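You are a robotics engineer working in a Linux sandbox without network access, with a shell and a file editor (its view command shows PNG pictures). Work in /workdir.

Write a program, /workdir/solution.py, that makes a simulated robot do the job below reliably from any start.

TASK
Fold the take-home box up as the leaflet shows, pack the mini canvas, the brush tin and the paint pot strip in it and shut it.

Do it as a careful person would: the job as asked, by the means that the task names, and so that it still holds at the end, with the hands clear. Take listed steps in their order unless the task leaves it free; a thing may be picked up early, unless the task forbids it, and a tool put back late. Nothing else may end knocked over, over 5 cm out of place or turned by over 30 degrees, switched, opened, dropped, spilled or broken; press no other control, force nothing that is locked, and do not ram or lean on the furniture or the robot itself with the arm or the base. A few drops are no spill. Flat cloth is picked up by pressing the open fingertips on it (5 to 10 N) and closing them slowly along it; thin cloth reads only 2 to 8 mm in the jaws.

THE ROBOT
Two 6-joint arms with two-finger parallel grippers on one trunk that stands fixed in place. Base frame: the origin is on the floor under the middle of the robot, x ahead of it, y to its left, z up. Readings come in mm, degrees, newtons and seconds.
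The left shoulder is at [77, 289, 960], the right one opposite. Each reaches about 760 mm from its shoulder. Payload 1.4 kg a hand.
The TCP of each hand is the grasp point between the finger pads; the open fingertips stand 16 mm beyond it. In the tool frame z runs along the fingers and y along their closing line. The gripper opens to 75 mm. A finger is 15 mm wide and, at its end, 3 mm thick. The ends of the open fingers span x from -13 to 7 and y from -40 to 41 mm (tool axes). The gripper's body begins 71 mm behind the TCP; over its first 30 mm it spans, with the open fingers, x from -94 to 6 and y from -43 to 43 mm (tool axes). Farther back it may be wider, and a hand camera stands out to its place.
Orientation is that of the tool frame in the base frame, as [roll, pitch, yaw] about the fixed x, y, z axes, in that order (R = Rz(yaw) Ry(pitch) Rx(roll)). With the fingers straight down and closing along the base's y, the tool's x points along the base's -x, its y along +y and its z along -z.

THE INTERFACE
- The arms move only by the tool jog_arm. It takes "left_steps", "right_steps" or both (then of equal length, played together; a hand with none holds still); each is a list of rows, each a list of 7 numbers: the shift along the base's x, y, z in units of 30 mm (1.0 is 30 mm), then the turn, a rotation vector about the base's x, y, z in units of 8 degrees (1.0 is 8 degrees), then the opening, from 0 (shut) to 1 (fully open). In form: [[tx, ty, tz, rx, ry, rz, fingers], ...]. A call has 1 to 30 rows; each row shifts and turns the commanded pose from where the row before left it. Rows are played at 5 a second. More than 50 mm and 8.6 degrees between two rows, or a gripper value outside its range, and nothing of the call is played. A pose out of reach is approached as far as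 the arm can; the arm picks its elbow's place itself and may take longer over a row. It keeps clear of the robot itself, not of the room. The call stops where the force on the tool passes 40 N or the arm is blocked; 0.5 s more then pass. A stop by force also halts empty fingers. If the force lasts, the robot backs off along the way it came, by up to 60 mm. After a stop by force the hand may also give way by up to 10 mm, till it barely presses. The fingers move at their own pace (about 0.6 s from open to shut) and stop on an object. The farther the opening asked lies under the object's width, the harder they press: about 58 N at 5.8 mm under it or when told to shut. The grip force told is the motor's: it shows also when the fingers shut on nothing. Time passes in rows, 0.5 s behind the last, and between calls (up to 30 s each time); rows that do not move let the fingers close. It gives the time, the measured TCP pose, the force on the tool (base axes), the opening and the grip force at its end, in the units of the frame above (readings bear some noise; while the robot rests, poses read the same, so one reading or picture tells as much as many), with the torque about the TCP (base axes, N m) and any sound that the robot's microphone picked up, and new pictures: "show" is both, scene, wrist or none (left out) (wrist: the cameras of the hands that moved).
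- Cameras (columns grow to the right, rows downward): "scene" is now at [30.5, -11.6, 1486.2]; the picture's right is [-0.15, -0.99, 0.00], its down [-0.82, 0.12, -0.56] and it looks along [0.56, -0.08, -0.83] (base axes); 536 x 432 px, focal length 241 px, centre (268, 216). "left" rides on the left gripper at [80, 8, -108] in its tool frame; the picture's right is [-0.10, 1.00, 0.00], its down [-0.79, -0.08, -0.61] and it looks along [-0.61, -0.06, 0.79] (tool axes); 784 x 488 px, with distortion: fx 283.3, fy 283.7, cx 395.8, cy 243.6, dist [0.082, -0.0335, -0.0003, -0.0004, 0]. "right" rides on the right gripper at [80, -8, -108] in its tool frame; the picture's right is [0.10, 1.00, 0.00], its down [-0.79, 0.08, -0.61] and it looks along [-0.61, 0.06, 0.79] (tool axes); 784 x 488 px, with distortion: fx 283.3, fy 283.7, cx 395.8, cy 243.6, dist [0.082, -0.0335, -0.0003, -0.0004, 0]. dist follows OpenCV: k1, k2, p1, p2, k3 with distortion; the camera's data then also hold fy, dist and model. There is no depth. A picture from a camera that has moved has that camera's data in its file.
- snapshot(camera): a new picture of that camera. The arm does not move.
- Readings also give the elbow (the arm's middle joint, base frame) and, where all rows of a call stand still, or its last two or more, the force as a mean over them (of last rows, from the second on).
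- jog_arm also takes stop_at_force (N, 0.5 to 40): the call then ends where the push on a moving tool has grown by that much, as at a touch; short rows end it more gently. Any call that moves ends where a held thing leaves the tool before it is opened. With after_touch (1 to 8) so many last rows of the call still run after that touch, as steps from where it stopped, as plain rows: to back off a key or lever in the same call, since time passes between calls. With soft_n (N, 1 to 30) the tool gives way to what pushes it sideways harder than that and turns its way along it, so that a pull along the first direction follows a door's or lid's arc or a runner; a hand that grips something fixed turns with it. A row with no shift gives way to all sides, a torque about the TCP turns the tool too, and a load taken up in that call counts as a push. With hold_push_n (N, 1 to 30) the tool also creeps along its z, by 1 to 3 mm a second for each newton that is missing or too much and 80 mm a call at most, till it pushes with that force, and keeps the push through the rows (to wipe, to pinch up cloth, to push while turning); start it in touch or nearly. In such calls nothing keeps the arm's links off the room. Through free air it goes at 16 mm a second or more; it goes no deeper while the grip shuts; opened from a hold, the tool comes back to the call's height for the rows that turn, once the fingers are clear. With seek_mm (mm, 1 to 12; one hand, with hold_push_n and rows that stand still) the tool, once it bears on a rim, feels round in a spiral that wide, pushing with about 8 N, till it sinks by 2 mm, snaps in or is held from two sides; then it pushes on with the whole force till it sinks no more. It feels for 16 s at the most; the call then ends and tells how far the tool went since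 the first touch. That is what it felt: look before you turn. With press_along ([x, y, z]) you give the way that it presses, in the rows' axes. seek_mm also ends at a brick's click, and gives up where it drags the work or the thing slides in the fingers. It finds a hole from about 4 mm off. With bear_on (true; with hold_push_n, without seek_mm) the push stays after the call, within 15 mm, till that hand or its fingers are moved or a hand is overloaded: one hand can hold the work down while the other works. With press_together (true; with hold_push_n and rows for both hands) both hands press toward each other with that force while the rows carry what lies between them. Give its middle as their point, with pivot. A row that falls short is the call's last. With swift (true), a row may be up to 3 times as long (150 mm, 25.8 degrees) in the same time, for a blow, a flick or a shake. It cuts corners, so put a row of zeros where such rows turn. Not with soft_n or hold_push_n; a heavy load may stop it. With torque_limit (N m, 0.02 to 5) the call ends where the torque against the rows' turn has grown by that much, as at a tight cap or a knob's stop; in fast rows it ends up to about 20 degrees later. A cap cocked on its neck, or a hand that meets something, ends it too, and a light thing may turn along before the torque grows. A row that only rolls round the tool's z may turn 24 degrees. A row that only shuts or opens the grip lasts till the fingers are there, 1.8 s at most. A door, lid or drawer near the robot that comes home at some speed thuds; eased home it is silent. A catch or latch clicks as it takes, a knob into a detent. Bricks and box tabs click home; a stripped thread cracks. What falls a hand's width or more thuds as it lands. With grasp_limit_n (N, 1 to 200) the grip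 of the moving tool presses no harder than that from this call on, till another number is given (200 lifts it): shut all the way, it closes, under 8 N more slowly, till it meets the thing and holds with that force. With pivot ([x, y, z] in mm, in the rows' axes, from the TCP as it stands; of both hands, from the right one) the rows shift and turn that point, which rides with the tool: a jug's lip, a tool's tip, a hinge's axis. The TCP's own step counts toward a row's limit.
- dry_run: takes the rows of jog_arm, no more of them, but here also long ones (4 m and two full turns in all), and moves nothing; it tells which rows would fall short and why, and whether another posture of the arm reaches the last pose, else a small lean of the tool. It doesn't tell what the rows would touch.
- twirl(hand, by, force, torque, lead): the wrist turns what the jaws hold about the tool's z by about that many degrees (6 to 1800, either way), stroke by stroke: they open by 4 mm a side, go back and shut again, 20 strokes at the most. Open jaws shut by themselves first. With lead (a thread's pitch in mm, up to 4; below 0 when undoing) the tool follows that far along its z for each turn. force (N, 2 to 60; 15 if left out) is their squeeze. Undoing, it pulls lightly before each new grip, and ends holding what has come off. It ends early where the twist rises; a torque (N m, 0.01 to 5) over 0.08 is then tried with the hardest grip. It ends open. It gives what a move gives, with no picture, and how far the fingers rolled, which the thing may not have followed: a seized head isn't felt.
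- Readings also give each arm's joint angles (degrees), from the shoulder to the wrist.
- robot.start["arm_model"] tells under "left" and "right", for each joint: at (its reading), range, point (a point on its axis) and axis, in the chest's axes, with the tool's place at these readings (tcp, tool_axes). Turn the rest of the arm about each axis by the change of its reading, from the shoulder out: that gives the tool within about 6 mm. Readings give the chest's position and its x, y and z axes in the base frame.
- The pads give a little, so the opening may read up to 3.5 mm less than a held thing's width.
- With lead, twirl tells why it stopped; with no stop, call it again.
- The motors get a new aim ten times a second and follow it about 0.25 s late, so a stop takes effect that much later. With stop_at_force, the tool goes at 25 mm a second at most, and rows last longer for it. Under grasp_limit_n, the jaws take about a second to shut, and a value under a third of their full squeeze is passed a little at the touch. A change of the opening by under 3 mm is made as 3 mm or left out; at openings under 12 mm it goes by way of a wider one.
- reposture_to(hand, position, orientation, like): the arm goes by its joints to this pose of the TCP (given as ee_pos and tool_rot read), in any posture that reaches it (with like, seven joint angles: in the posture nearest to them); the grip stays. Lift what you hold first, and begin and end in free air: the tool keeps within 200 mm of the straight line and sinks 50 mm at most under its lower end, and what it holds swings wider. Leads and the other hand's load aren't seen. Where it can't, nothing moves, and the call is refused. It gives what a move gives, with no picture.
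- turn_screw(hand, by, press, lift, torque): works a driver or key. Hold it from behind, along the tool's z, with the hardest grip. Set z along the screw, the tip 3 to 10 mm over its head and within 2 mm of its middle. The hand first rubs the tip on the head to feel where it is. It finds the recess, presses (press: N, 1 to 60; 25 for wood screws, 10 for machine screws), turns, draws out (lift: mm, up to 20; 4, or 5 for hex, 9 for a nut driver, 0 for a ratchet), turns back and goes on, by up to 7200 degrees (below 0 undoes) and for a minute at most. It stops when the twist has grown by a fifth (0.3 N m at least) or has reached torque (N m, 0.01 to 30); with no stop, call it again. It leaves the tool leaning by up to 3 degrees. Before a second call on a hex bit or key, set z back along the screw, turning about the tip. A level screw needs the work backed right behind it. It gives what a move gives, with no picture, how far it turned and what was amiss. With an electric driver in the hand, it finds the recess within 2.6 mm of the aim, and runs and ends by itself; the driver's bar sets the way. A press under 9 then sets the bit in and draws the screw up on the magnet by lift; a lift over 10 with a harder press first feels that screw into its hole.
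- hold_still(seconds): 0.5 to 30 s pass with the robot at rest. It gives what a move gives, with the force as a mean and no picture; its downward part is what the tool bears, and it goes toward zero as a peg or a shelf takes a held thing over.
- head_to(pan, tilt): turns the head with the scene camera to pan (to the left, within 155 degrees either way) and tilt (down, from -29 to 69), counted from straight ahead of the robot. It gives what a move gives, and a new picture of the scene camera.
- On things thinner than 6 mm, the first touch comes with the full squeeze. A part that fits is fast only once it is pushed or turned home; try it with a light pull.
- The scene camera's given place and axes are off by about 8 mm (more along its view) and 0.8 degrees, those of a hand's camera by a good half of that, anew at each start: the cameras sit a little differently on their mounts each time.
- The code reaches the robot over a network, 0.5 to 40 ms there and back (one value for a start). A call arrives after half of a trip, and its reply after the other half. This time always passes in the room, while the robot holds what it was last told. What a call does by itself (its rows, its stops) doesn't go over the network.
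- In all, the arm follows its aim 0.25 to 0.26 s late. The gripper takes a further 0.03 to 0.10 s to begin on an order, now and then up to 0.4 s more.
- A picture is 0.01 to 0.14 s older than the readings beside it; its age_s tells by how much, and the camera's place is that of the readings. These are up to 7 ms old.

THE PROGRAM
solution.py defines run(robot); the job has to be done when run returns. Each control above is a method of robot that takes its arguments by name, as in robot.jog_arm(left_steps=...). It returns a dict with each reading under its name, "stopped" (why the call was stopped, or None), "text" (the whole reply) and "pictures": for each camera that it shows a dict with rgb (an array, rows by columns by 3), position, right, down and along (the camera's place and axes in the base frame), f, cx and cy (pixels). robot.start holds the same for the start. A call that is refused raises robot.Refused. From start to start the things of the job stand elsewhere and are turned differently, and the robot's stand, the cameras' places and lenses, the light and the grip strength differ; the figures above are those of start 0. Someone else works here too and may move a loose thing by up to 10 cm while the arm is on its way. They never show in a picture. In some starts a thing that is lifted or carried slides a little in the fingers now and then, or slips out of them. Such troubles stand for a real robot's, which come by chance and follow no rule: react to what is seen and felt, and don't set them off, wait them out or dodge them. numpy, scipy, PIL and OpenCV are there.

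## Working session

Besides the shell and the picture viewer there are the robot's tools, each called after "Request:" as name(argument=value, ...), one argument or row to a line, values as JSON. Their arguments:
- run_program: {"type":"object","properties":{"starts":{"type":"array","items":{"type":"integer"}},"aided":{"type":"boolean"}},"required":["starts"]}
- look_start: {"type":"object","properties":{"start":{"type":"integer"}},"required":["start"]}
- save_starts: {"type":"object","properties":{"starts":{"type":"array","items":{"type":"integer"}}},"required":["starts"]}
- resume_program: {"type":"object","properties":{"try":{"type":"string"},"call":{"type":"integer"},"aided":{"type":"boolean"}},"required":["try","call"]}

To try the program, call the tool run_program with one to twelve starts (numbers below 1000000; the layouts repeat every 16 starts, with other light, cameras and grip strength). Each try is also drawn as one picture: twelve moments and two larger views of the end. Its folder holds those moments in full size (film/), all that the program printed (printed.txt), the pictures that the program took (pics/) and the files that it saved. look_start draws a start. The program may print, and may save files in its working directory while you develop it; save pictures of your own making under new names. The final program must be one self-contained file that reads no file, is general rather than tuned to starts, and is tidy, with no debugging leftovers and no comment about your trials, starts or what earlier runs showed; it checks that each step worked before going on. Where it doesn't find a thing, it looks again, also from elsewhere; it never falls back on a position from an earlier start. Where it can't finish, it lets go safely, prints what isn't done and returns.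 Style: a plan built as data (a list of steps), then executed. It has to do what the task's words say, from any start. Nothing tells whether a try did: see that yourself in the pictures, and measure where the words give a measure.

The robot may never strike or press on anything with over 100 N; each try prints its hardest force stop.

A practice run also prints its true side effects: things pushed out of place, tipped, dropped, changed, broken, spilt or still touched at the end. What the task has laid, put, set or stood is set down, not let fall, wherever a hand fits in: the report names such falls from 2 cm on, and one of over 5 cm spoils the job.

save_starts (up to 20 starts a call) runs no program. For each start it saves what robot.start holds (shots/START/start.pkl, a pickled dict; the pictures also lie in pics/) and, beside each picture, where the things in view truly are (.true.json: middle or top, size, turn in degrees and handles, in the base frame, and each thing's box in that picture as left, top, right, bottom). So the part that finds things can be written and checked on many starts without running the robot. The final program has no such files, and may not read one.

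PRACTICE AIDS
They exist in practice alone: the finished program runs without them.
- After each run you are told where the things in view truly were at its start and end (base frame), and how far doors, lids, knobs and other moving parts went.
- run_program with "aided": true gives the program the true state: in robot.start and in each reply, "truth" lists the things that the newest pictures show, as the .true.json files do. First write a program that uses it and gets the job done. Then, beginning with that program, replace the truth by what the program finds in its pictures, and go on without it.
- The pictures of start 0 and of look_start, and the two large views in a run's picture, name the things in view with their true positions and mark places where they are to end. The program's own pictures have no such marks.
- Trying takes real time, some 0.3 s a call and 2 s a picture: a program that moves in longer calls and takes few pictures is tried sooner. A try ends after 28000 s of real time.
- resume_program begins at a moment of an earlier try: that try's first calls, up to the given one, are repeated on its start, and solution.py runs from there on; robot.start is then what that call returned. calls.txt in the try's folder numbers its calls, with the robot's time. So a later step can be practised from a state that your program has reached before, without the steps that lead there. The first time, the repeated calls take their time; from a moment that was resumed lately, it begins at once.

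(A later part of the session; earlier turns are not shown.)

```bash
cd /workdir; cat dev/job.py
```

```text
SAFE = 110.0
SHUT_FINGERS = np.array([(x, s * np.interp(d, [0, 20, 61], [2.6, 6, 24]), -d) for d in range(0, 62, 2) for x in (5, -5 - d) for s in (1, -1)])
PRESS, ROLL_TORQUE, PINCH, SQUEEZE, PULL = 20.0, 250.0, 22, 9, 5.0
# panel: (middle of its hinge, way out from the hinge, width)
FLAPS = {
    'sideN': ((86.4, 0), (1, 0), 53.3), 'sideF': ((-86.4, 0), (-1, 0), 53.3),
    'wingN': ((82.5, 215), (1, 0), 43.5), 'wingF': ((-82.5, 215), (-1, 0), 43.5),
    'flap': ((0, 316), (0, 1), 45.0), 'top': ((22, -135), (0, -1), 65.6),
}

def sin(deg):
    return np.sin(np.radians(deg))

def cos(deg):
    return np.cos(np.radians(deg))

def lean(deg, toward):
    """The fingers' direction when they are tilted from straight down so as to point that way."""
    return sin(deg) * unit([*toward, 0]) - cos(deg) * Z

class Job:
    def __init__(self, rig):
        self.rig = rig
        rig.job = self
        self.R, self.t = np.eye(3), np.zeros(3)
        self.angle = {name: 0.0 for name in PANELS}

    def pose(self, tip, R, opening=None, pushes=(), twist=(0, 0, 0)):
        """A waypoint from the place between the fingertips and the (point, force) pairs to exert, in the box's frame."""
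        p = np.array(tip, float) - R @ TIP
        F = sum((np.array(f, float) for _, f in pushes), np.zeros(3))
        M = sum((np.cross(at - p, f) for at, f in pushes), np.array(twist, float))
        return self.t + self.R @ p, self.R @ R, opening, np.r_[self.R @ F, self.R @ M]

    def rise(self, *hands, height=SAFE):
        ways = {}
        for h in hands:
            arm = self.rig.arm[h]
            p, R = arm.true(arm.goal, 0 * arm.goal)
            if p[2] < TABLE + height + 10:
                up = np.r_[p[:2], TABLE + height + 16]
                upright = from_rotvec(rotvec(tool(-Z, R[:, 0]) @ R.T)) @ R
                ways[h] = [(up, R if arm.slack([(up, R)]) > 1 else upright)]
        if ways:
            self.rig.move(ways)

    def park(self, *hands):
        self.rise(*hands)
        self.rig.swing({h: (np.array([280.0, 300 if h == 'left' else -300, 900]), rot(Y, -10) @ DOWN, 75) for h in hands})

    def approach(self, h, waypoint, opening=75, clear=70, gap=8):
        """Brings a hand to rest just over a waypoint."""
        p, R = waypoint[:2]
        here = self.rig.arm[h].true()
        if np.linalg.norm(here[0] - p) > 60 or np.linalg.norm(rotvec(R @ here[1].T)) > 35:
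            clear += max(0, max((part @ R[2]).min() * -1 for part in hand_parts(opening)) - 16)
            self.rise(h, height=clear)
            self.rig.swing({h: (np.r_[p[:2], max(p[2] + gap, TABLE + clear + 16)], R, opening)})
        self.rig.go(h, p + gap * Z, R, opening, settle=1)

    def easiest(self, h, plan, choices):
        """The first of the choices whose waypoints the arm reaches with room to spare."""
        slacks = []
        for choice in choices:
            way = plan(choice)
            slacks.append(self.rig.arm[h].slack([(np.r_[way[0][0][:2], TABLE + 95], way[0][1])] + way[::max(1, len(way) // 4)] + way[-1:]))
            if slacks[-1] > 6:
                break
        if max(slacks) < 6: print('   choice', np.argmax(slacks), round(max(slacks)))
        return choices[int(np.argmax(slacks))]

    def drag(self, h, at, to):
        self.look()
        R = self.R.T @ DOWN
        tip, shift = np.array([*at, CARD]), self.R.T @ [*(to - self.t[:2]), 0]
        self.approach(h, self.pose(tip, R))
        push = -10 * Z + 4.5 * unit(shift)
        self.rig.move({h: [self.pose(tip, R), self.pose(tip, R, None, [(tip, -10 * Z)])]}, speed=5)
        self.rig.move({h: [self.pose(tip, R, None, [(tip, push)]), self.pose(tip + shift, R, None, [(tip + shift, push)]), self.pose(tip + shift, R)]}, speed=12)
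        self.t = self.t + self.R @ shift
        self.tell(h, 'dragged')
        self.rise(h, height=30)

    def roller(self, name, R0):
        """Waypoints for a hand with one fingertip on the card, d inside a crease, tilted about that tip."""
        hinge, out, _ = FLAPS[name]
        hinge, out = np.array([*hinge, 0.0]), np.array([*out, 0.0])
        axis = np.cross(out, Z)
        corner = 5 * abs(R0[2, 0])

        def at(d, tilt, gap, opening, press, twist=0.0, pull=0.0):
            inner = hinge - d * out + (CARD + corner * cos(tilt) + 2.5 * max(sin(tilt), 0)) * Z
            Q = rot(axis, tilt)
            return self.pose(inner + Q @ out * gap / 2, Q @ R0, opening, [(inner, -press * Z - pull * out)], axis * twist)
        return at

    def pinch_plan(self, name, start, aim, tilt, R0):
        """Pinches a flat panel between its crease and its edge and tips it up."""
        at, w = self.roller(name, R0), FLAPS[name][2]

        def shut(gap, *rest):
            return at((gap - w) / 2 + 1, -3.5, gap, *rest)

        land = [shut(w + 13, w + 13, 0), shut(w + 13, w + 13, 10, -250), shut(w + 4, w + 3, 10, -250), shut(w + 4, None, PRESS, -500)]
        land += [shut(w + 1.5, w - 7, PRESS, -500)] * 5
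        turn = [at(1, t, w + 1, w - 7, np.interp(t, [15, 40], [PRESS, 14]), min(420, 40 + 20 * t), 4) for t in np.linspace(3, tilt, int(tilt / 6) + 1)]
        back = [at(1, tilt, w + 1, w + 6, 8), at(3, tilt * 0.7, w + 8, 75, 3), at(8, 10, 75, 75, 0)]
        return land, turn, back, tilt + 3

    def roll_plan(self, name, start, aim, tilt, R0):
        """One fingertip holds the card down inside the crease while the other finger rolls the raised panel over."""
        at, w = self.roller(name, R0), FLAPS[name][2]
        d = min(w - 5, 70 - w * cos(start))
        height = min(w * sin(start), w * sin(66) - d * sin(tilt))

        def rolled(phi):
            turn = np.degrees(np.arcsin((height + d * sin(phi)) / w))
            return phi + turn, min(75, w * cos(turn) + d * cos(phi) + 1.4 * sin(turn))

        first = rolled(0)[1]
        land = [at(d, 0, 75, 75, 0), at(d, 0, 75, 75, PRESS)] + [at(d, 0, first, first - 4, PRESS, 0, PULL / 2)] * 5
        turn = []
        for phi in np.linspace(4, tilt, 10):
            angle, gap = rolled(phi)
            turn += [at(d, phi, gap, gap - 4, PRESS, np.clip(60 + 15 * (angle - start), 0, ROLL_TORQUE), PULL)]
        if angle - tilt > 45:
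            angle = max(angle, min(aim, tilt + 90 + np.degrees(np.arcsin(max(0, d * cos(tilt) - 4) / w))))
            over = angle - tilt - 90
            last = d * cos(tilt) - w * sin(over) + 1.4 if over < 0 else (1.4 + d * sin(angle) + 3.3 * cos(angle)) / cos(over)
            turn += [at(d, tilt, g, g - 3, PRESS, ROLL_TORQUE, PULL * min(1, g / 25)) for g in np.linspace(gap, last, int((gap - last) / 3.2) + 1)[1:]]
            gap = last
        back = [at(d, tilt - (tilt - 10) * s, gap + (75 - gap) * s, gap + (75 - gap) * s, 10 - 7 * s, 200 - 200 * s) for s in np.linspace(0, 1, 8)[1:]]
        return land, turn, back + [at(d, 5, 75, 75, 0)], angle

    def bend(self, name):
        return self.angle[name] + (self.angle['inner'] if name == 'top' else 0)

    def stroke(self, h, name, aim):
        arm, out, start = self.rig.arm[h], [*FLAPS[name][1], 0], self.bend(name)
        plan, leans, tilts = (self.pinch_plan, [0], (56, 50, 44, 40, 35)) if start < 15 else (self.roll_plan, [0, 15, -15, 28, -28], (44, 40, 35, 30, 25))
        options = []
        for tilt in tilts:
            for lean in leans:
                for side in (1, -1):
                    R0 = rot(out, lean) @ tool(-Z, side * np.cross(out, Z))
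                    land, turn, back, angle = plan(name, start, aim, tilt, R0)
                    slack = arm.slack([land[0], turn[-1]])
                    options.append((min(angle, aim) - tilt / 4 - abs(lean) / 3 + min(slack, 8) - 200 * (slack < 2), land, turn, back, angle, lean, side, tilt))
        score, land, turn, back, angle, lean, side, tilt = max(options, key=lambda o: o[0])
        print(f'stroke {name} from {start:.0f} to {angle:.0f} tilt {tilt} lean {lean} side {side} score {score:.0f}')
        self.approach(h, land[0], land[0][2], gap=5)
        self.rig.move({h: land}, speed=6, grasp_limit_n=PINCH if start < 15 else SQUEEZE)
        self.rig.move({h: turn}, speed=20, show='wrist')
        self.tell(h, 'top')
        self.rig.robot.hold_still(seconds=4)
        self.rig.move({h: back}, speed=15, grasp_limit_n=200)
        self.rig.picture(h)
        self.angle[name] = 0.555 * angle

    def place(self, h, x, y, at=(0, 30), within=12):
        self.look()
        if np.linalg.norm(self.t[:2] - [x, y]) > within:
            self.drag(h, at, np.array([x, y]))

    def crease(self, h, name, rest, x=None):
        for _ in range(6):
            self.look()
            if self.bend(name) > rest - 4:
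                return
            if x: self.place(h, x, -160)
            self.stroke(h, name, 166 if name[0] != 's' else 137)

    def point(self, name, flat, **angles):
        """Where a point of the flat blank lies in the box's frame, and the outward normal of its panel."""
        R, t = frames({**self.angle, **angles})[name]
        return R @ flat + t, -R[:, 2]

    def hold(self, h, at, tilt=42, press=18):
        """Presses the flat card down with the shut fingers, leaning away from the other hand."""
        self.look()
        tip, toward = np.array([*at, CARD + 1]), 1 if h == 'left' else -1
        R = self.easiest(h, lambda R: [self.pose(tip, R)], [rot(Y, k) @ tool(lean(tilt, (0, toward)), X) for k in (0, 10, 20, 30)])
        self.approach(h, self.pose(tip, R), 0, clear=80)
        self.rig.move({h: [self.pose(tip, R), self.pose(tip, R, None, [(tip, -press * Z)])]}, speed=5)
        self.tell(h, 'hold')

    def curl(self, h, aim):
        """Grips the inner wall by its faces and turns it up, keeping its crease down on the table."""
        self.look()

        def at(angle, slant, opening=0, back=0, press=0, torque=0):
            Q, t = frames({'top': angle})['inner']
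            return self.pose(Q @ [18, -180, CARD / 2] + t - back * Y, Q @ tool([sin(slant), cos(slant), 0], X), opening, [(np.array([18, -144, 0]), -press * Z)], -torque * X)

        slant = self.easiest(h, lambda k: [at(a, k) for a in (32, 70, aim)], (0, -10, -20))
        def scoop(y, press=0):
            R = rot(X, 58) @ tool([sin(slant), 0, -cos(slant)], X)
            lower = np.array([18, y, 2.5 + 5 * abs(R[2, 0])])
            return self.pose(lower + 18 * rot(X, 58) @ Y, R, 36, [(lower, -press * Z)])

        self.approach(h, scoop(-222), 36, clear=50, gap=4)
        self.rig.move({h: [scoop(-222, 4), scoop(-182, 4)]}, speed=6)
        self.tell(h, 'under')
        self.rig.move({h: [at(32, slant, g) for g in (30, 22, 15, 8, 0, 0, 0, 0)]}, speed=8)
        self.tell(h, 'grip')
        self.rig.move({h: [at(a, slant, press=min(12, a - 30), torque=min(300, 20 * (a - 32))) for a in np.linspace(32, aim, 14)]}, speed=10, settle=1)
        self.tell(h, 'top')
        self.rig.robot.hold_still(seconds=3)
        rest = 0.555 * aim
        self.rig.move({h: [at(a, slant) for a in np.linspace(aim, rest, 6)]}, speed=15)
        self.angle['top'] = rest
        self.release(h)

    def release(self, h):
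        arm = self.rig.arm[h]
        p, R = arm.true(arm.goal, 0 * arm.goal)
        self.rig.move({h: [(p, R)] + [(p, R, 20)] * 3 + [(p - 32 * R[:, 2], R)]})
        self.rise(h, height=60)

    def touch(self, name, flat, R, anchor=0.0, floor=9.0, **angles):
        """Where the shut fingertips are when the fingers just touch a panel's outer face, opposite a point of the flat blank."""
        Q, t = frames({**self.angle, **angles})[name]
        flat = np.array([*flat, 0.0]) + anchor * R[:, 2] @ Q
        local = flat + SHUT_FINGERS @ R.T @ Q
        return np.maximum(Q @ (flat - local[inside(PANELS[name][3], local), 2].max() * Z) + t, [-999, -999, floor])

    def tuck(self, h, name, rest):
        """Grips an ear from above and turns it inward, far enough that it springs back to its place."""
        self.look()
        sx, sy, side = (1 if name[-1] == 'N' else -1), (1 if name[0] == 'b' else -1), 'side' + name[-1]
        start, aim = self.angle[name], 22 + (rest - 8) / 0.61

        def at(angle, grip, opening=0, torque=0):
            facing, tilt, ahead = grip
            Q, t = frames({side: 89, name: max(angle, ahead)})[name]
            tip = Q @ [sx * 117, sy * (128 + 10 * facing), CARD / 2] + t
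            R = Q @ tool([-sx * cos(tilt), sy * sin(tilt), 0], facing * sy * Y)
            return self.pose(tip, R, opening, twist=torque * sx * sy * Z)

        grip = self.easiest(h, lambda g: [at(a, g) for a in np.linspace(start, aim, 5)], [(f, k, ahead) for k in (0, -12) for ahead in (0, 12, 24) for f in (-1, 1)])
        self.approach(h, at(start, grip), 70, clear=72, gap=0)
        self.rig.move({h: [at(start, grip, g) for g in (60, 50, 40, 30, 22, 15, 8, 0, 0, 0, 0)]})
        self.tell(h, f'grip {grip}')
        self.rig.move({h: [at(a, grip, 0, min(170, 8 * (a - start))) for a in np.linspace(start, aim, 20)]}, speed=10, settle=1)
        self.tell(h, 'top')
        self.rig.robot.hold_still(seconds=3)
        self.rig.move({h: [at(a, grip) for a in np.linspace(aim, rest, 6)] + [at(rest, grip, 26)] * 4}, speed=15)
        self.angle[name] = rest
        self.rise(h, height=72)

    def fork(self, lower, tilt, gap, slant=0, pushes=()):
        """A waypoint at the front wall, from the place of the outer fingertip."""
        return self.pose(lower + gap / 2 * rot(X, tilt) @ Y, rot(X, tilt) @ rot(Y, slant) @ tool(-Z, X), gap, pushes)

    def prop(self, h, helper):
        """The helper lifts the blank by a side wall, so that the shut fingers can go under the end of the front."""
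        self.look()

        def at(side, facing, opening, raised=0):
            Q, t = frames({side: 88})[side]
            tip = Q @ [FLAPS[side][1][0] * 116, 10, CARD / 2] + t
            S = rot(X, -raised)
            return self.pose(S @ (tip - 361 * Y) + 361 * Y, S @ tool(-Z, facing * Y), opening)

        grip = self.easiest(helper, lambda g: [at(*g, 0)], [(side, f) for side in ('sideN', 'sideF') for f in (1, -1)])
        self.approach(helper, at(*grip, 50), 50, clear=72, gap=0)
        self.rig.move({helper: [at(*grip, g) for g in (40, 30, 22, 15, 8, 0, 0, 0, 0)]})
        self.rig.move({helper: [at(*grip, 0, 3.5)]}, speed=8, settle=1)
        self.tell(helper, 'lifted')
        R = tool(lean(58, (0, 1)), X)
        self.approach(h, self.pose([18, -225, 14], R), 0, clear=50, gap=2)
        self.rig.move({h: [self.pose([18, -183, 14], R)]}, speed=8, settle=1)
        self.tell(h, 'under')
        self.rig.move({helper: [at(*grip, 0, 2.5)] + [at(*grip, 30, 2.5)] * 4}, speed=8)
        self.rise(helper, height=80)

    def ck(self, name):
        self.rig.robot.ckpt(name, job={k: v for k, v in vars(self).items() if k != 'rig'})

    def bend_top(self, h, start, aim):
        """Turns the end of the front up while the front wall stays flat."""
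        self.look()

        def lift(curl):
            R, top = tool(lean(np.interp(curl, [110, 160], [58, 40]), (0, 1)), X), min(curl, 120)
            return self.pose(self.touch('inner', [18, -186], R, floor=12, front=0, top=top, inner=curl - top), R, 0)

        self.rig.follow(h, [lift(a) for a in np.linspace(start, aim, int((aim - start) / 10) + 1)], 15, tries=2)
        self.rig.picture(h); self.tell(h, 'up')
        self.rig.robot.hold_still(seconds=3)
        self.angle.update(top=0.555 * min(aim, 110), inner=0.4 * max(0, aim - 120))
        self.rig.move({h: [lift(a) for a in np.linspace(aim, self.bend('top') - 12, 6)]}, speed=15)

    def pull_front(self, h):
        """Grips the raised inner wall by its faces and draws the front wall up by it."""
        self.look()
        start = self.bend('top')

        def at(front, turn, opening=0, pull=0):
            Q, t = frames({'front': front, 'top': turn - front - 15, 'inner': 15})['inner']
            hinge, normal = self.point('front', [18, -144.6, 0], front=front)
            return self.pose(Q @ [18, -176, CARD / 2] + t, Q @ tool([sin(slant), cos(slant), 0], X), opening, [(hinge, -pull * normal)])

        slant = -15
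        self.approach(h, at(0, start, 44), 44, clear=66, gap=0)
        self.rig.move({h: [at(0, start, g) for g in (36, 28, 20, 12, 0, 0, 0, 0)]})
        self.tell(h, 'grip')
        self.rig.move({h: [at(f, min(start + f, 94), pull=min(4, f / 3)) for f in np.linspace(0, 50, 10)]}, speed=8, settle=1)
        self.tell(h, 'top')
        self.rig.robot.hold_still(seconds=2)
        self.rig.move({h: [at(f, 94) for f in (40, 30, 20)]}, speed=15)
        self.angle['front'] = 22
        self.release(h)

    def lift_front(self, h):
        """Raises the front wall with the shut fingers."""
        self.look()
        R, rest = tool(lean(58, (0, 1)), X), self.angle['top']

        def lift(front, out):
            return self.pose(np.maximum(self.point('front', [18, -91.6 - out, -4], front=front)[0], [-99, -999, 9]), R, 0)

        self.approach(h, lift(0, 85), 0, clear=90, gap=4)
        self.rig.follow(h, [lift(f, out) for f, out in ((0, 65), (0, 48), (15, 46), (30, 45), (45, 45), (56, 45), (67, 45), (77, 45), (84, 45))], 10, tries=2)
        self.rig.picture(h); self.tell(h, 'up')

    def roll(self, h):
        """Rolls the wall top and the inner wall over the ears and squeezes."""
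        self.look()
        rest = self.bend('top')

        def span(front, curl, opened=1.0, push=0):
            top = np.interp(curl, [83, 130], [60, 80])
            upper = self.point('inner', [18, -188, -1], front=front, top=top, inner=curl - top)[0]
            lower = self.point('front', [18, -np.interp(curl, [100, 135, 180], [136, 120, 112]), -1], front=front)[0]
            tilt, gap = np.clip(np.degrees(np.arctan2(*(upper - lower)[:0:-1])), 0, 58), np.linalg.norm(upper - lower)
            return self.fork(lower, tilt, gap * opened, 0, [(upper, push * unit([0, -0.42, -0.9]))])

        self.rig.move({h: [span(80, rest - 5, s) for s in (0.2, 0.4, 0.6, 0.8, 1)]}, speed=8)
        self.rig.picture(h); self.tell(h, 'open')
        for front, curl, push in ((82, 90, 2), (82, 102, 4), (84, 114, 7), (86, 126, 9), (88, 138, 9), (88, 148, 7), (88, 156, 4)):
            self.rig.move({h: [span(front, curl, 1, push)] * 4}, speed=8)
            self.rig.picture(h); self.tell(h, f'curl {front} {curl}')
        V = tool(-Z, X)
        self.rig.move({h: [self.pose([18, -81, 25], V, 27), self.pose([18, -82, 10], V, 27)]}, speed=6, settle=1)
        self.rig.picture(h); self.tell(h, 'low')
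        for gap in (22, 18, 14, 10, 0, 0, 9, 0):
            self.rig.move({h: [self.pose([18, np.interp(gap, [9, 26], [-88, -82]), 8], V, gap)] * 6})
            self.rig.picture(h); self.tell(h, f'gap {gap}')
        self.rig.move({h: [self.pose([18, -88, 10], V, 30)] * 5})
        self.rig.picture(h); self.tell(h, 'open')
        self.angle.update(front=90, top=90, inner=90)

    def seat(self, h):
        """Presses the wall top down, so that the tabs go home."""
        self.look()
        tip = np.array([0, -88, 57.0])
        R = self.easiest(h, lambda R: [self.pose(tip, R)], [tool(-Z, s * Y) for s in (1, -1)])
        self.approach(h, self.pose(tip, R), 50, clear=80, gap=10)
        for F in (0, 8, 16, 24, 30):
            self.rig.move({h: [self.pose(tip, R, 50, [(tip, -F * Z)])] * 5}, speed=5)
            self.rig.picture(h); self.tell(h, f'F{F}')
        self.rig.robot.hold_still(seconds=3)
        self.rig.move({h: [self.pose(tip, R), self.pose(tip + 30 * Z, R)]})
        self.rig.picture(h); self.tell(h, 'off')

    def raise_lid(self, h, aim=65):
        """Grips the flap and lifts the lid by it, which creases the back wall."""
        self.look()

        def at(back, opening=0, pull=0.0):
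            Q, t = frames({'back': back, 'flap': 92})['flap']
            tip = Q @ [0, 342, CARD / 2] + t
            return self.pose(tip, rot(X, -0.15 * back) @ Q @ tool([-sin(25), -cos(25), 0], X), opening, [(tip, pull * Q[:, 1])])

        self.approach(h, at(0, 40), 40, clear=66, gap=0)
        self.rig.move({h: [at(0, g) for g in (30, 22, 15, 8, 0, 0, 0, 0)]})
        self.tell(h, 'grip')
        self.rig.move({h: [at(a, 0, min(1.5, a / 10)) for a in np.linspace(0, aim, 14)]}, speed=12, settle=1)
        self.rig.picture('scene'); self.tell(h, 'up')
        self.rig.robot.hold_still(seconds=3)
        self.rig.move({h: [at(a) for a in np.linspace(aim, 28, 8)] + [at(28, 30)] * 4}, speed=15)
        self.angle['back'] = 26
        self.rise(h, height=150)

    def lid_pose(self, back, lid, force=(0, 0, 0)):
        """The open fingertips against the lid's outer face, near the flap's crease."""
        Q, t = frames({'back': back, 'lid': lid})['lid']
        crease = Q @ [0, 316, 0] + t
        corner = crease - 25 * (Q[:, 1] if back + lid > 90 else Z)
        tip = corner + 5 * Y
        return self.pose(tip, tool(-Z, -Y), 50, [(tip, np.array(force, float))])

    def shut_lid(self, h):
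        self.look()
        start = self.angle['back'] + self.angle['lid']
        self.approach(h, self.lid_pose(start - 8, 0, ), 50, clear=170, gap=0)
        for back, lid in [(a, 0) for a in np.arange(start, 88, 10)] + [(90, a) for a in range(0, 61, 10)]:
            total = back + lid
            self.rig.move({h: [self.lid_pose(back, lid, (0, -2.5 * sin(total) - 1, 2 * min(0, cos(total))))]}, speed=12)
            if total % 30 < 10: self.rig.picture('scene'); self.tell(h, f'T{total:.0f}')
            if (back, lid) == (90, 10): self.park('left')
        for back, lid, F in ((84, 74, (0, 0, -3)), (82, 84, (0, 0, -3)), (82, 92, (0, 0, -4)), (90, 90, (0, -4, -10)), (90, 90, (0, -6, -20))):
            self.rig.move({h: [self.lid_pose(back, lid, F)] * 4}, speed=8)
            self.rig.picture('scene'); self.tell(h, f'{back},{lid}')
        self.rig.robot.hold_still(seconds=3)
        self.rig.move({h: [self.lid_pose(90, 90), self.lid_pose(90, 70)]}, speed=8)
        self.rig.picture('scene'); self.tell(h, 'off')
```

```bash
cd /workdir; cat dev/arm.py
```

```text
VERBOSE = False
HANDS = ('left', 'right')
TIP = np.array([2.0, 0.0, 16.0])
LINK_MASSES = (1.24, 0.85, 0.46, 0.35, 0.7)
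ERROR_SIZE = np.r_[[2.5] * 6, [0.2, 0.15, 0.6], [1.0] * 3, [6.0] * 3, [0.08] * 6, [0.5] * 3]
ERROR_MEAN = np.r_[[0.0] * 6, [0.05, 0.0, 0.5], 0, 0, 0, 0, 0, 0, [0.2, 0.1, 0.05, 0.0, 0.1, 0.06], 0, 0, 0]

JOINT_STIFFNESS = np.radians([80e3, 80e3, 80e3, 10e3, 10e3, 10e3])

LINK_FLEX = np.array([0.04, 0.04, 0.04, 0.4, 0.4, 0.4])
MOST_LEAD = 100.0

class Arm:
    load = np.zeros(6)

    def __init__(self, start, name):
        self.name = name
        self.kin = Kin(start, name)
        self.read(start)
        cam = Cam(start['pictures'][name])
        p, R = np.array(start[name + '_ee_pos']), rpy(start[name + '_tool_rot'])
        self.mount_R, self.mount_t = R.T @ cam.R, R.T @ (cam.t - p)
        self.cmd = (p, R)
        self.goal = self.q.copy()
        self.side = np.zeros(6)
        self.up = np.array([0.42, 0.9, 0.75, 0.9, 0.8, 0.7])
        self.down = -np.array([0.42, 1.1, 1.2, 0.9, 0.8, 0.7])
        self.q_cmd = self.q.copy()
        self.opening = 75.0
        self.error = ERROR_MEAN.copy()
        self.fix = np.zeros(6)
        self.seen = []

    def read(self, reply):
        self.q = self.kin.ik(np.array(reply[self.name + '_ee_pos']), rpy(reply[self.name + '_tool_rot']), np.array(reply[self.name + '_joint angles'])[USED], clip=False)[0]
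        self.gap = reply[self.name + '_finger_gap']
        self.force = np.array(reply[self.name + '_force'])

    def gravity(self, q):
        p, R, pts, axs = self.kin.chain(q)
        at = [(pts[1] + pts[2]) / 2, (pts[2] + pts[3]) / 2, (pts[3] + pts[4]) / 2, pts[5], p + R @ [-35, 0, -85]]
        moment = [sum(m * (c - pts[j]) for m, c in zip(LINK_MASSES[j - 1:], at[j - 1:])) for j in (1, 2, 3)]
        return np.array([0, *(np.cross(m, -0.00981 * Z) @ a for m, a in zip(moment, axs[1:4])), 0, 0])

    def yielding(self, q, wrench):
        """How far the joints' aims must lead for the hand to push with this force (N) and torque (N mm)."""
        return self.torque(q, wrench) / JOINT_STIFFNESS + self.flex(q, wrench)

    def bearable(self, q, wrench):
        """The wrench, scaled down so that the aim doesn't lead so far that the arm counts as blocked."""
        lead = self.kin.jac(q) @ self.yielding(q, wrench)
        return wrench / max(1, np.linalg.norm(lead[:3]) / MOST_LEAD, np.linalg.norm(lead[3:]) / 21)

    def torque(self, q, wrench):
        return self.kin.jac(q).T @ (wrench * np.r_[[180 / np.pi] * 3, 1, 1, 1])

    def flex(self, q, wrench):
        return self.torque(q, wrench) * LINK_FLEX / 1000

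    def drag(self, q):
        return np.array([1, 0.4 + 0.125 * abs(self.gravity(q)[1]), 1, 1, 1, 1])

    def joint_error(self, load, side, e):
        return e[:6] + np.r_[0, e[6:9], 0, 0] * load - e[15:21] * side

    def true(self, q=None, side=None, e=None, load=None, fixed=True):
        q = self.q - self.flex(self.q, self.load) if q is None else q
        e = self.error if e is None else e
        p, R = self.kin.fk(q + self.joint_error(self.gravity(q) if load is None else load, self.side if side is None else side, e))
        Q, base = from_rotvec(e[9:12]), self.kin.point[0]
        p, R = Q @ (p - base) + base + e[12:15], Q @ R
        return (p + self.fix[3:], from_rotvec(self.fix[:3]) @ R) if fixed else (p, R)

    def tip(self):
        p, R = self.true()
        return p + R @ TIP

    def solve(self, p, R, q0=None, side=None):
        q0 = self.goal if q0 is None else q0
        e = self.error
        Q, base = from_rotvec(e[9:12]), self.kin.point[0]
        off = self.joint_error(self.gravity(q0), 0 * q0 if side is None else side, e)
        q, miss = self.kin.ik(Q.T @ (p - self.fix[3:] - e[12:15] - base) + base, Q.T @ from_rotvec(-self.fix[:3]) @ R, q0 + off, clip=False)
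        return q - self.joint_error(self.gravity(q - off), 0 * q0 if side is None else side, e), miss

    def reach(self, p, R):
        """Joint angles for a pose, found afresh, or None."""
        toward = p - self.kin.point[0]
        q = np.array([np.degrees(np.arctan2(toward[1], toward[0])), 25, 80, 70, 90, 0.0])
        q[5] = rotvec(self.kin.fk(q)[1].T @ R)[2]
        q, miss = self.solve(p, R, q)
        q = (q + 180) % 360 - 180
        return q if miss < 1 else None

    def slack(self, way):
        """The least room that the joints keep to their limits along these poses."""
        q, least = self.reach(*way[0][:2]), 90
        for p, R, *_ in way:
            if q is None:
                return -90
            q, miss = self.solve(p, R, q)
            hull = HAND_HULL @ R.T + p
            least = min(least, self.margin(q) if miss < 1 else -90, np.maximum(hull[:, 0] - 198, hull[:, 2] - 865).min() / 3)
        return least

    def margin(self, q):
        return np.min(np.minimum(q - self.kin.range[:, 0], self.kin.range[:, 1] - q) - [0, 0, 8, 0, 0, 0])

    def camera(self, pic):
        cam = Cam(pic)
        p, R = self.true()
        cam.R, cam.t = R @ from_rotvec(self.error[21:]) @ self.mount_R, p + R @ self.mount_t
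        cam.mask = hand_mask(cam, p, R, self.gap)
        return cam

    def learn(self, cam, cov):
        p, R = self.true()
        self.seen.append((self.q.copy(), self.side.copy(), self.gravity(self.q), cam.R.copy(), cam.t.copy(), cov))
        self.refit()

    def miss(self, obs, e):
        q, side, load, Rc, tc, cov = obs
        p, R = self.true(q, side, e, load, fixed=False)
        Q = Rc @ (R @ from_rotvec(e[21:]) @ self.mount_R).T
        return np.r_[rotvec(Q), tc - p - Q @ R @ self.mount_t]

    def refit(self):
        obs = self.seen[-14:]
        white = [np.linalg.inv(np.linalg.cholesky(2 * o[5] + np.diag([0.25] * 3 + [1.0] * 3) ** 2)) for o in obs]
        def res(e):
            return np.concatenate([w @ self.miss(o, e) for o, w in zip(obs, white)] + [(e - ERROR_MEAN) / ERROR_SIZE])
        e = self.error
        for _ in range(2):
            r = res(e)
            J = np.stack([(res(e + 0.01 * d) - r) / 0.01 for d in np.eye(len(e))], 1)
            w = np.r_[1 / np.sqrt(1 + (r[:-len(e)] / 2) ** 2), np.ones(len(e))]
            e = e - np.linalg.solve(J.T @ (J * w[:, None]), J.T @ (w * r))
        self.error = e

FINGER_PARTS = [
    [(7, 0, 16), (7, 1.6, 16), (-3, 0, 16), (-3, 1.6, 16), (7, 0, -4), (7, 5, -4), (-23, 0, -4), (-23, 5, -4)],
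    [(7, 0, -4), (7, 5, -4), (-23, 0, -4), (-23, 5, -4), (7, 0, -45), (7, 23, -45), (-64, 0, -45), (-64, 23, -45)],
    [(7, 0, -45), (7, 24, -45), (-64, 0, -45), (-64, 24, -45), (7, 0, -66), (7, 27, -66), (-80, 0, -66), (-80, 27, -66)],
    [(8, -40, -60), (8, 27, -60), (-80, -40, -60), (-80, 27, -60), (8, -40, -72), (8, 27, -72), (-80, -40, -72), (-80, 27, -72)],
]
BODY_PART = [(x, y, z) for x in (8, -94) for y in (-45, 45) for z in (-70, -150)]

HAND_HULL = np.array(BODY_PART + [(x, y, z) for x, z in ((102, -88), (102, -130), (-4, -270), (-84, -270)) for y in (-30, 30)], float)

def hand_parts(gap):
    parts = [(np.array(part, float) + [0, gap / 2, 0]) * [1, s, 1] for part in FINGER_PARTS for s in (1, -1)]
    return parts + [np.array(BODY_PART, float)]

def hand_mask(cam, p, R, gap, grow=4):
    mask = np.zeros(cam.rgb.shape[:2], np.uint8)
    for part in hand_parts(gap):
        uv = cam.project(part @ R.T + p)
        cv2.fillConvexPoly(mask, cv2.convexHull(np.clip(uv, -3000, 3000).astype(np.int32)), 1)
    return cv2.dilate(mask, np.ones((2 * grow + 1,) * 2, np.uint8))

def between(a, b, s):
    return a[0] + s * (b[0] - a[0]), from_rotvec(s * rotvec(b[1] @ a[1].T)) @ a[1]

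class Rig:
    def __init__(self, robot):
        self.robot = robot
        self.reply = robot.start
        self.arm = {h: Arm(robot.start, h) for h in HANDS}

    def take(self, reply):
        self.reply = reply
        for arm in self.arm.values():
            arm.read(reply)

    def joint_path(self, arm, way, speed):
        """way: list of (p, R[, opening[, wrench]]); gives joint goals, openings and wrenches, one for each row."""
        pose, q, opening, load, out = arm.true(arm.goal, 0 * arm.goal), arm.goal, arm.opening, arm.load, []
        for p, R, *rest in way:
            new = rest[0] if rest and rest[0] is not None else opening
            wrench = rest[1] if len(rest) > 1 else np.zeros(6)
            n = int(np.ceil(max(0.1, np.linalg.norm(p - pose[0]) / speed, np.linalg.norm(rotvec(R @ pose[1].T)) / min(6.0, 2 + speed / 5), np.linalg.norm(wrench[:3] - load[:3]) / 6)))
            for i in range(1, n + 1):
                q, miss = arm.solve(*between(pose, (p, R), i / n), q)
                if miss > 1 or arm.margin(q) < 0.5:
                    raise Trouble(f'the {arm.name} hand cannot reach {np.round(p)} {np.round(q)}')
                push = load + (wrench - load) * i / n
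                out.append((q, new, arm.bearable(q, push)))
            pose, opening, load = (p, R), new, wrench
        return out

    def play(self, paths, show=None, from_reading=False, **options):
        n = max(len(path) for path in paths.values())
        rows = {h: [] for h in paths}
        for i in range(n):
            steps = {}
            for h, path in paths.items():
                arm = self.arm[h]
                q, arm.opening, arm.load = path[min(i, len(path) - 1)]
                arm.side = np.clip(arm.side + (q - arm.goal) / 0.05, -1, 1)
                if from_reading:
                    off = q + arm.flex(q, arm.load) - arm.q + arm.error[15:21] * arm.side
                    arm.side = np.where(np.abs(off) > 0.15, np.sign(off), arm.side)
                arm.goal = q
                lead = np.where(arm.side > 0, arm.up, -arm.down) * arm.side * arm.drag(q) + arm.error[15:21] * arm.side
                arm.q_cmd = np.clip(q + lead + arm.yielding(q, arm.load), arm.kin.range[:, 0] + 0.4, arm.kin.range[:, 1] - 0.4)
                p, R = arm.kin.fk(arm.q_cmd)
                steps[h] = np.r_[(p - arm.cmd[0]) / 30, rotvec(R @ arm.cmd[1].T) / 8]
                arm.cmd = (p, R)
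            k = int(np.ceil(max(0.1, *(max(np.linalg.norm(s[:3]) / 1.6, np.linalg.norm(s[3:]) / 1.05) for s in steps.values()))))
            for h, s in steps.items():
                rows[h] += [[*map(float, s / k), float(np.clip(self.arm[h].opening / 75, 0, 1))]] * k
        n = len(rows[h])
        for i in range(0, n, 30):
            args = {h + '_steps': r[i:i + 30] for h, r in rows.items()}
            if show and i + 30 >= n:
                args['show'] = show
            self.take(self.robot.jog_arm(**args, **options))
            if self.reply['stopped'] or 'out of reach' in self.reply['text']:
                self.recover(paths)
                return False
        return True

    def recover(self, moved):
        """A stop sets both hands' aims to where they are; a hand that only held something takes up its push again."""
        for h, arm in self.arm.items():
            if h in moved or self.reply['stopped']:
                arm.cmd = arm.kin.fk(arm.q)
            if h in moved:
                arm.goal, arm.q_cmd, arm.side, arm.load = arm.q.copy(), arm.q.copy(), np.zeros(6), np.zeros(6)
        for h, arm in self.arm.items():
            if h not in moved and self.reply['stopped']:
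                self.play({h: [(arm.goal, arm.opening, arm.load * s) for s in (0.25, 0.5, 0.75, 1)]})

    def move(self, ways, speed=30, settle=0, **options):
        paths = {h: self.joint_path(self.arm[h], way, speed) for h, way in ways.items()}
        n = max(len(path) for path in paths.values()) + (4 if settle else 0)
        ok = self.play({h: path + path[-1:] * (n - len(path)) for h, path in paths.items()}, **options)
        for _ in range(settle if ok else 0):
            if not self.settle(list(ways)):
                break
        return ok

    def follow(self, h, way, most, speed=8, within=3.0, tries=4):
        """Follows waypoints against an unknown load, pushing the harder the more the hand lags; gives the last lag."""
        arm = self.arm[h]
        force = arm.load[:3]
        for p, R, opening, *_ in way:
            lever = np.vstack([np.eye(3), np.cross(R @ TIP, np.eye(3)).T])
            for n in range(tries):
                path = self.joint_path(arm, [(p, R, opening, lever @ force)], speed)
                self.play({h: path + path[-1:]}, from_reading=True)
                lag = p + R @ TIP - arm.tip()
                give = np.stack([(arm.kin.jac(arm.goal) @ arm.yielding(arm.goal, w))[:3] for w in lever.T], 1)
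                force = force + 0.55 * np.linalg.solve(give + 0.3 * np.eye(3), lag)
                force = force / max(1, np.linalg.norm(force) / most)
                if np.linalg.norm(lag) < within:
                    break
            if VERBOSE: self.job.tell(h, f'{n} f={np.round(self.job.R.T @ force)}')
        return lag

    def swing(self, goals):
        """Moves hands through free air by their joints; goals: hand -> (p, R, opening)."""
        paths = {}
        for h, (p, R, opening, *_) in goals.items():
            arm = self.arm[h]
            q = arm.reach(p, R)
            if q is None or arm.margin(q) < 0.5:
                raise Trouble(f'the {h} hand cannot reach {np.round(p)} {q}')
            (p0, R0), (p1, R1) = arm.kin.fk(arm.goal), arm.kin.fk(q)
            n = int(np.ceil(max(1, np.linalg.norm(p1 - p0) / 36, np.abs(q - arm.goal).max() / 7, np.linalg.norm(rotvec(R1 @ R0.T)) / 7)))
            paths[h] = [(arm.goal + (q - arm.goal) * i / n, opening, np.zeros(6)) for i in range(1, n + 1)]
        return self.play(paths)

    def go(self, h, p, R, *opening, **options):
        return self.move({h: [(np.array(p, float), R, *opening)]}, **options)

    def settle(self, hands, within=1.2):
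        paths = {}
        for h in hands:
            arm = self.arm[h]
            lead = (arm.q_cmd - arm.q) / arm.drag(arm.q)
            arm.up += 0.7 * np.where(arm.side > 0.99, np.clip(lead, 0.2, 2.2) - arm.up, 0)
            arm.down += 0.7 * np.where(arm.side < -0.99, np.clip(lead, -2.2, -0.2) - arm.down, 0)
            want, have = arm.true(arm.goal, 0 * arm.goal), arm.true()
            if np.linalg.norm(want[0] - have[0]) > within:
                off = arm.goal - (arm.q - arm.error[15:21] * arm.side)
                arm.side = np.where(np.abs(off) > 0.12, np.sign(off), arm.side)
                paths[h] = [(arm.goal, arm.opening, arm.load)] * 4
        return bool(paths) and self.play(paths)

    def picture(self, name):
        pic = self.robot.snapshot(camera=name)['pictures'][name]
        return self.arm[name].camera(pic) if name in HANDS else Cam(pic)

def tool(along, camera_side):
    z = unit(along)
    x = unit(np.array(camera_side, float) - z * (z @ camera_side))
    return np.c_[x, np.cross(z, x), z]

class Trouble(Exception):
    pass

def find_tips(cam, p, R, gap):
    out = []
    for s in (1, -1):
        u = cam.project(p + R @ [7, s * (gap / 2 + 1), 16])
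        x0, y0 = int(u[0]) - 30, int(u[1]) - 35
        w = cv2.resize(cam.rgb[y0:y0 + 80, x0:x0 + 60, 0].astype(np.float32), None, fx=4, fy=4, interpolation=cv2.INTER_CUBIC)
        _, label = cv2.connectedComponents((w < (np.percentile(w, 3) + np.percentile(w, 70)) / 2).astype(np.uint8))
        if not label[-1].any():
            return None
        ys, xs = np.nonzero(label == np.bincount(label[-1][label[-1] > 0]).argmax())
        top = ys.min()
        out.append([x0 + (xs[(ys >= top + 2) & (ys < top + 6)].mean() + 0.5) / 4 - 0.5, y0 + top / 4 - 0.5])
    r = cam.ray(np.array(out)) @ R
    A, span = np.c_[r[0], -r[1]], np.array([0, gap + 2.0, 0])
    k = np.linalg.lstsq(A, span, rcond=None)[0]
    return np.array([7, 0, 16]) - (r[0] * k[0] + r[1] * k[1]) / 2 if np.linalg.norm(A @ k - span) < 3 else None
```

Request:
resume_program(
  try="025_start3",
  call=31,
  aided=true,
)

```text
start 3: the program ran to its end; ended at 528 s after 221 calls; force stops 2, the hardest at 40 N; side effects: kit box lid is still touched; picture: runs/065_start3/film.png
truly, at the start (base frame, mm): take-home box middle [417.0, -124.0, 731.0], turned 177.0 degrees; mini canvas middle [399.0, 162.0, 738.0], turned -160.0 degrees; take-home box inside top [417.0, -126.0, 733.0], turned 177.0 degrees; brush tin middle [417.0, 246.0, 738.0], turned 3.0 degrees; paint pot strip middle [281.0, 88.0, 739.0], turned -134.0 degrees; take-home box inner wall middle [427.0, 54.0, 731.0], turned to -0.0 degrees (shut 90.0, open 0.0); take-home box right side middle [304.0, -118.0, 731.0], turned to 0.0 degrees (shut 90.0, open 0.0); take-home box wall top middle [425.0, 24.0, 731.0], turned to -0.0 degrees (shut 90.0, open 0.0); take-home box right front ear middle [311.0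, 0.0, 731.0], turned to -0.0 degrees (shut 90.0, open 0.0); take-home box front wall middle [423.0, -6.0, 731.0], turned to -0.0 degrees (shut 90.0, open 0.0); take-home box right back ear middle [298.0, -235.0, 731.0], turned to 0.0 degrees (shut 90.0, open 0.0); take-home box back wall middle [411.0, -242.0, 731.0], turned to -0.0 degrees (shut 90.0, open 0.0); take-home box left front ear middle [536.0, -12.0, 731.0], turned to -0.0 degrees (shut 90.0, open 0.0); take-home box left side middle [530.0, -130.0, 731.0], turned to 0.0 degrees (shut 90.0, open 0.0); box leaflet middle [657.0, 44.0, 863.0], turned -90.0 degrees; take-home box right lid wing middle [302.0, -353.0, 731.0], turned to 0.0 degrees (shut 90.0, open 0.0)
truly, at the end (base frame, mm): take-home box middle [375.0, -156.0, 731.0], turned 170.0 degrees; mini canvas middle [399.0, 163.0, 738.0], turned -160.0 degrees; take-home box inside top [375.0, -158.0, 733.0], turned 170.0 degrees; brush tin middle [417.0, 246.0, 738.0], turned 3.0 degrees; paint pot strip middle [258.0, 136.0, 739.0], turned -135.0 degrees; take-home box lid flap middle [321.0, -470.0, 754.0], turned to 88.5 degrees (shut 90.0, open 0.0); take-home box lid middle [336.0, -384.0, 731.0], turned to -0.0 degrees (shut 90.0, open 0.0); take-home box right lid wing middle [253.0, -373.0, 752.0], turned to 87.6 degrees (shut 90.0, open 0.0); take-home box left lid wing middle [421.0, -402.0, 752.0], turned to 76.1 degrees (shut 90.0, open 0.0); take-home box back wall middle [355.0, -273.0, 731.0], turned to -0.0 degrees (shut 90.0, open 0.0); take-home box right back ear middle [264.0, -256.0, 757.0], turned to -0.8 degrees (shut 90.0, open 0.0); take-home box left back ear middle [447.0, -288.0, 757.0], turned to -1.0 degrees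 (shut 90.0, open 0.0); take-home box right side middle [284.0, -140.0, 757.0], turned to 76.8 degrees (shut 90.0, open 0.0); take-home box left side middle [466.0, -172.0, 758.0], turned to 77.3 degrees (shut 90.0, open 0.0); take-home box inner wall middle [406.0, 19.0, 732.0], turned to -0.0 degrees (shut 90.0, open 0.0); take-home box right front ear middle [304.0, -24.0, 757.0], turned to -0.8 degrees (shut 90.0, open 0.0)
truly, parts that move: take-home box inner wall turns from 90 (shut) to 0 (open) degrees: -0 at the start, -0 to -0 on the way, -0 at the end; take-home box right side turns from 90 (shut) to 0 (open) degrees: 0 at the start, 0 to 136.1 on the way, 76.8 at the end; take-home box wall top turns from 90 (shut) to 0 (open) degrees: -0 at the start, -0.1 to -0 on the way, -0.1 at the end; take-home box right front ear turns from 90 (shut) to 0 (open) degrees: -0 at the start, -3.2 to 0.3 on the way, -0.8 at the end; take-home box front wall turns from 90 (shut) to 0 (open) degrees: -0 at the start, -0 to 0.3 on the way, 0.3 at the end; take-home box right back ear turns from 90 (shut) to 0 (open) degrees: 0 at the start, -3.2 to 0.3 on the way, -0.8 at the end; take-home box back wall turns from 90 (shut) to 0 (open) degrees: -0 at the start, -0.2 to 0.1 on the way, -0 at the end; take-home box left front ear turns from 90 (shut) to 0 (open) degrees: -0 at the start, -1.1 to 0.2 on the way, -1 at the end
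ap=59 box=383,-159,732,170,0
134 dragged r -2.5,28.6,3.1 e=-1,-1,0/-0,1,0 F=3,1,1 g=75.0/0 flap=31 box=404,-160,731,170,0
stroke sideN from 0 to 47 tilt 44 lean 0 side -1 score 41
141 top r 104.8,-1.9,22.5 e=2,-1,-1/0,-0,-1 F=7,0,14 g=48.2/11 sideN=48
stroke wingN from 0 to 53 tilt 50 lean 0 side -1 score 44
150 top r 96.9,214.2,21.8 e=0,-0,-0/1,0,0 F=5,-1,16 g=40.0/13 sideN=23 wingN=54
CKPT b 153
stroke sideN from 23 to 86 tilt 44 lean -15 side -1 score 78
159 top r 88.5,-0.7,23.8 e=3,0,-1/1,-1,-1 F=7,1,20 g=51.2/2 sideN=83 wingN=28
stroke sideN from 46 to 137 tilt 25 lean 0 side -1 score 139
165 top r 66.7,0.2,9.1 e=3,0,0/1,-1,0 F=7,-0,22 g=21.4/6 sideN=135 fearN=-1 bearN=-1
stroke wingN from 27 to 157 tilt 40 lean 0 side -1 score 155
173 top r 61.5,213.0,9.3 e=3,-1,1/-0,-1,-0 F=4,-2,21 g=10.6/12 sideN=78 wingN=152 box=405,-162,732,170,0
182 dragged r 6.5,31.0,2.8 e=3,2,-0/0,-0,0 F=-2,-0,-1 g=75.0/0 wingN=88 box=378,-162,731,169,0
stroke sideF from 28 to 137 tilt 35 lean 0 side 1 score 136
189 top r -65.7,3.2,7.9 e=1,3,-1/1,0,-0 F=-0,1,21 g=12.5/0 sideF=11
stroke sideF from 11 to 59 tilt 56 lean 0 side 1 score 53
196 top r -100.8,4.5,27.0 e=7,3,-0/1,-0,-1 F=3,-1,20 g=47.6/11 sideF=68 box=371,-160,731,171,0
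stroke sideF from 35 to 137 tilt 25 lean 0 side 1 score 139
202 top r -75.3,2.3,7.6 e=-3,2,-0/-1,0,-0 F=-6,1,14 g=15.3/3 sideF=114 box=377,-157,731,171,0
stroke sideF from 65 to 137 tilt 25 lean 0 side 1 score 139
209 top r -56.6,2.0,10.3 e=1,2,-1/-1,-0,-0 F=-4,-0,15 g=30.6/2 sideF=135 box=373,-155,731,171,0
stroke wingF from 24 to 158 tilt 44 lean 0 side 1 score 155
218 top r -53.1,222.7,8.3 e=3,5,-0/0,0,-1 F=2,1,19 g=7.8/0 sideF=78 wingF=12 box=372,-152,732,171,0
stroke wingF from 12 to 59 tilt 56 lean 0 side 1 score 53
225 top r -89.5,217.7,23.8 e=4,2,0/0,-0,-0 F=1,-1,17 g=38.1/10 wingF=71 box=376,-152,732,172,0
stroke wingF from 38 to 164 tilt 44 lean 0 side 1 score 161
   ! 232 stopped in row 20 (right hand): the arm was blocked; the commanded pose is now the measure []
233 top r -66.2,214.6,15.3 e=-0,0,-0/0,-0,-0 F=-1,1,2 g=7.5/1 wingF=133 box=378,-154,732,172,0
stroke wingF from 76 to 166 tilt 40 lean 0 side 1 score 164
240 top r -54.3,215.8,5.7 e=2,2,-2/0,0,-1 F=6,-0,24 g=10.8/12 wingF=155 box=374,-153,732,170,0
stroke flap from 31 to 158 tilt 44 lean 0 side 1 score 154
249 top r 6.3,293.4,7.9 e=9,8,0/-2,4,-3 F=8,5,33 g=11.6/9 flap=152 wingF=82 box=375,-156,732,170,0
CKPT c 252
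sideN=77 sideF=77 flap=88 wingN=88 wingF=76 box=375,-156,731,170,0
```

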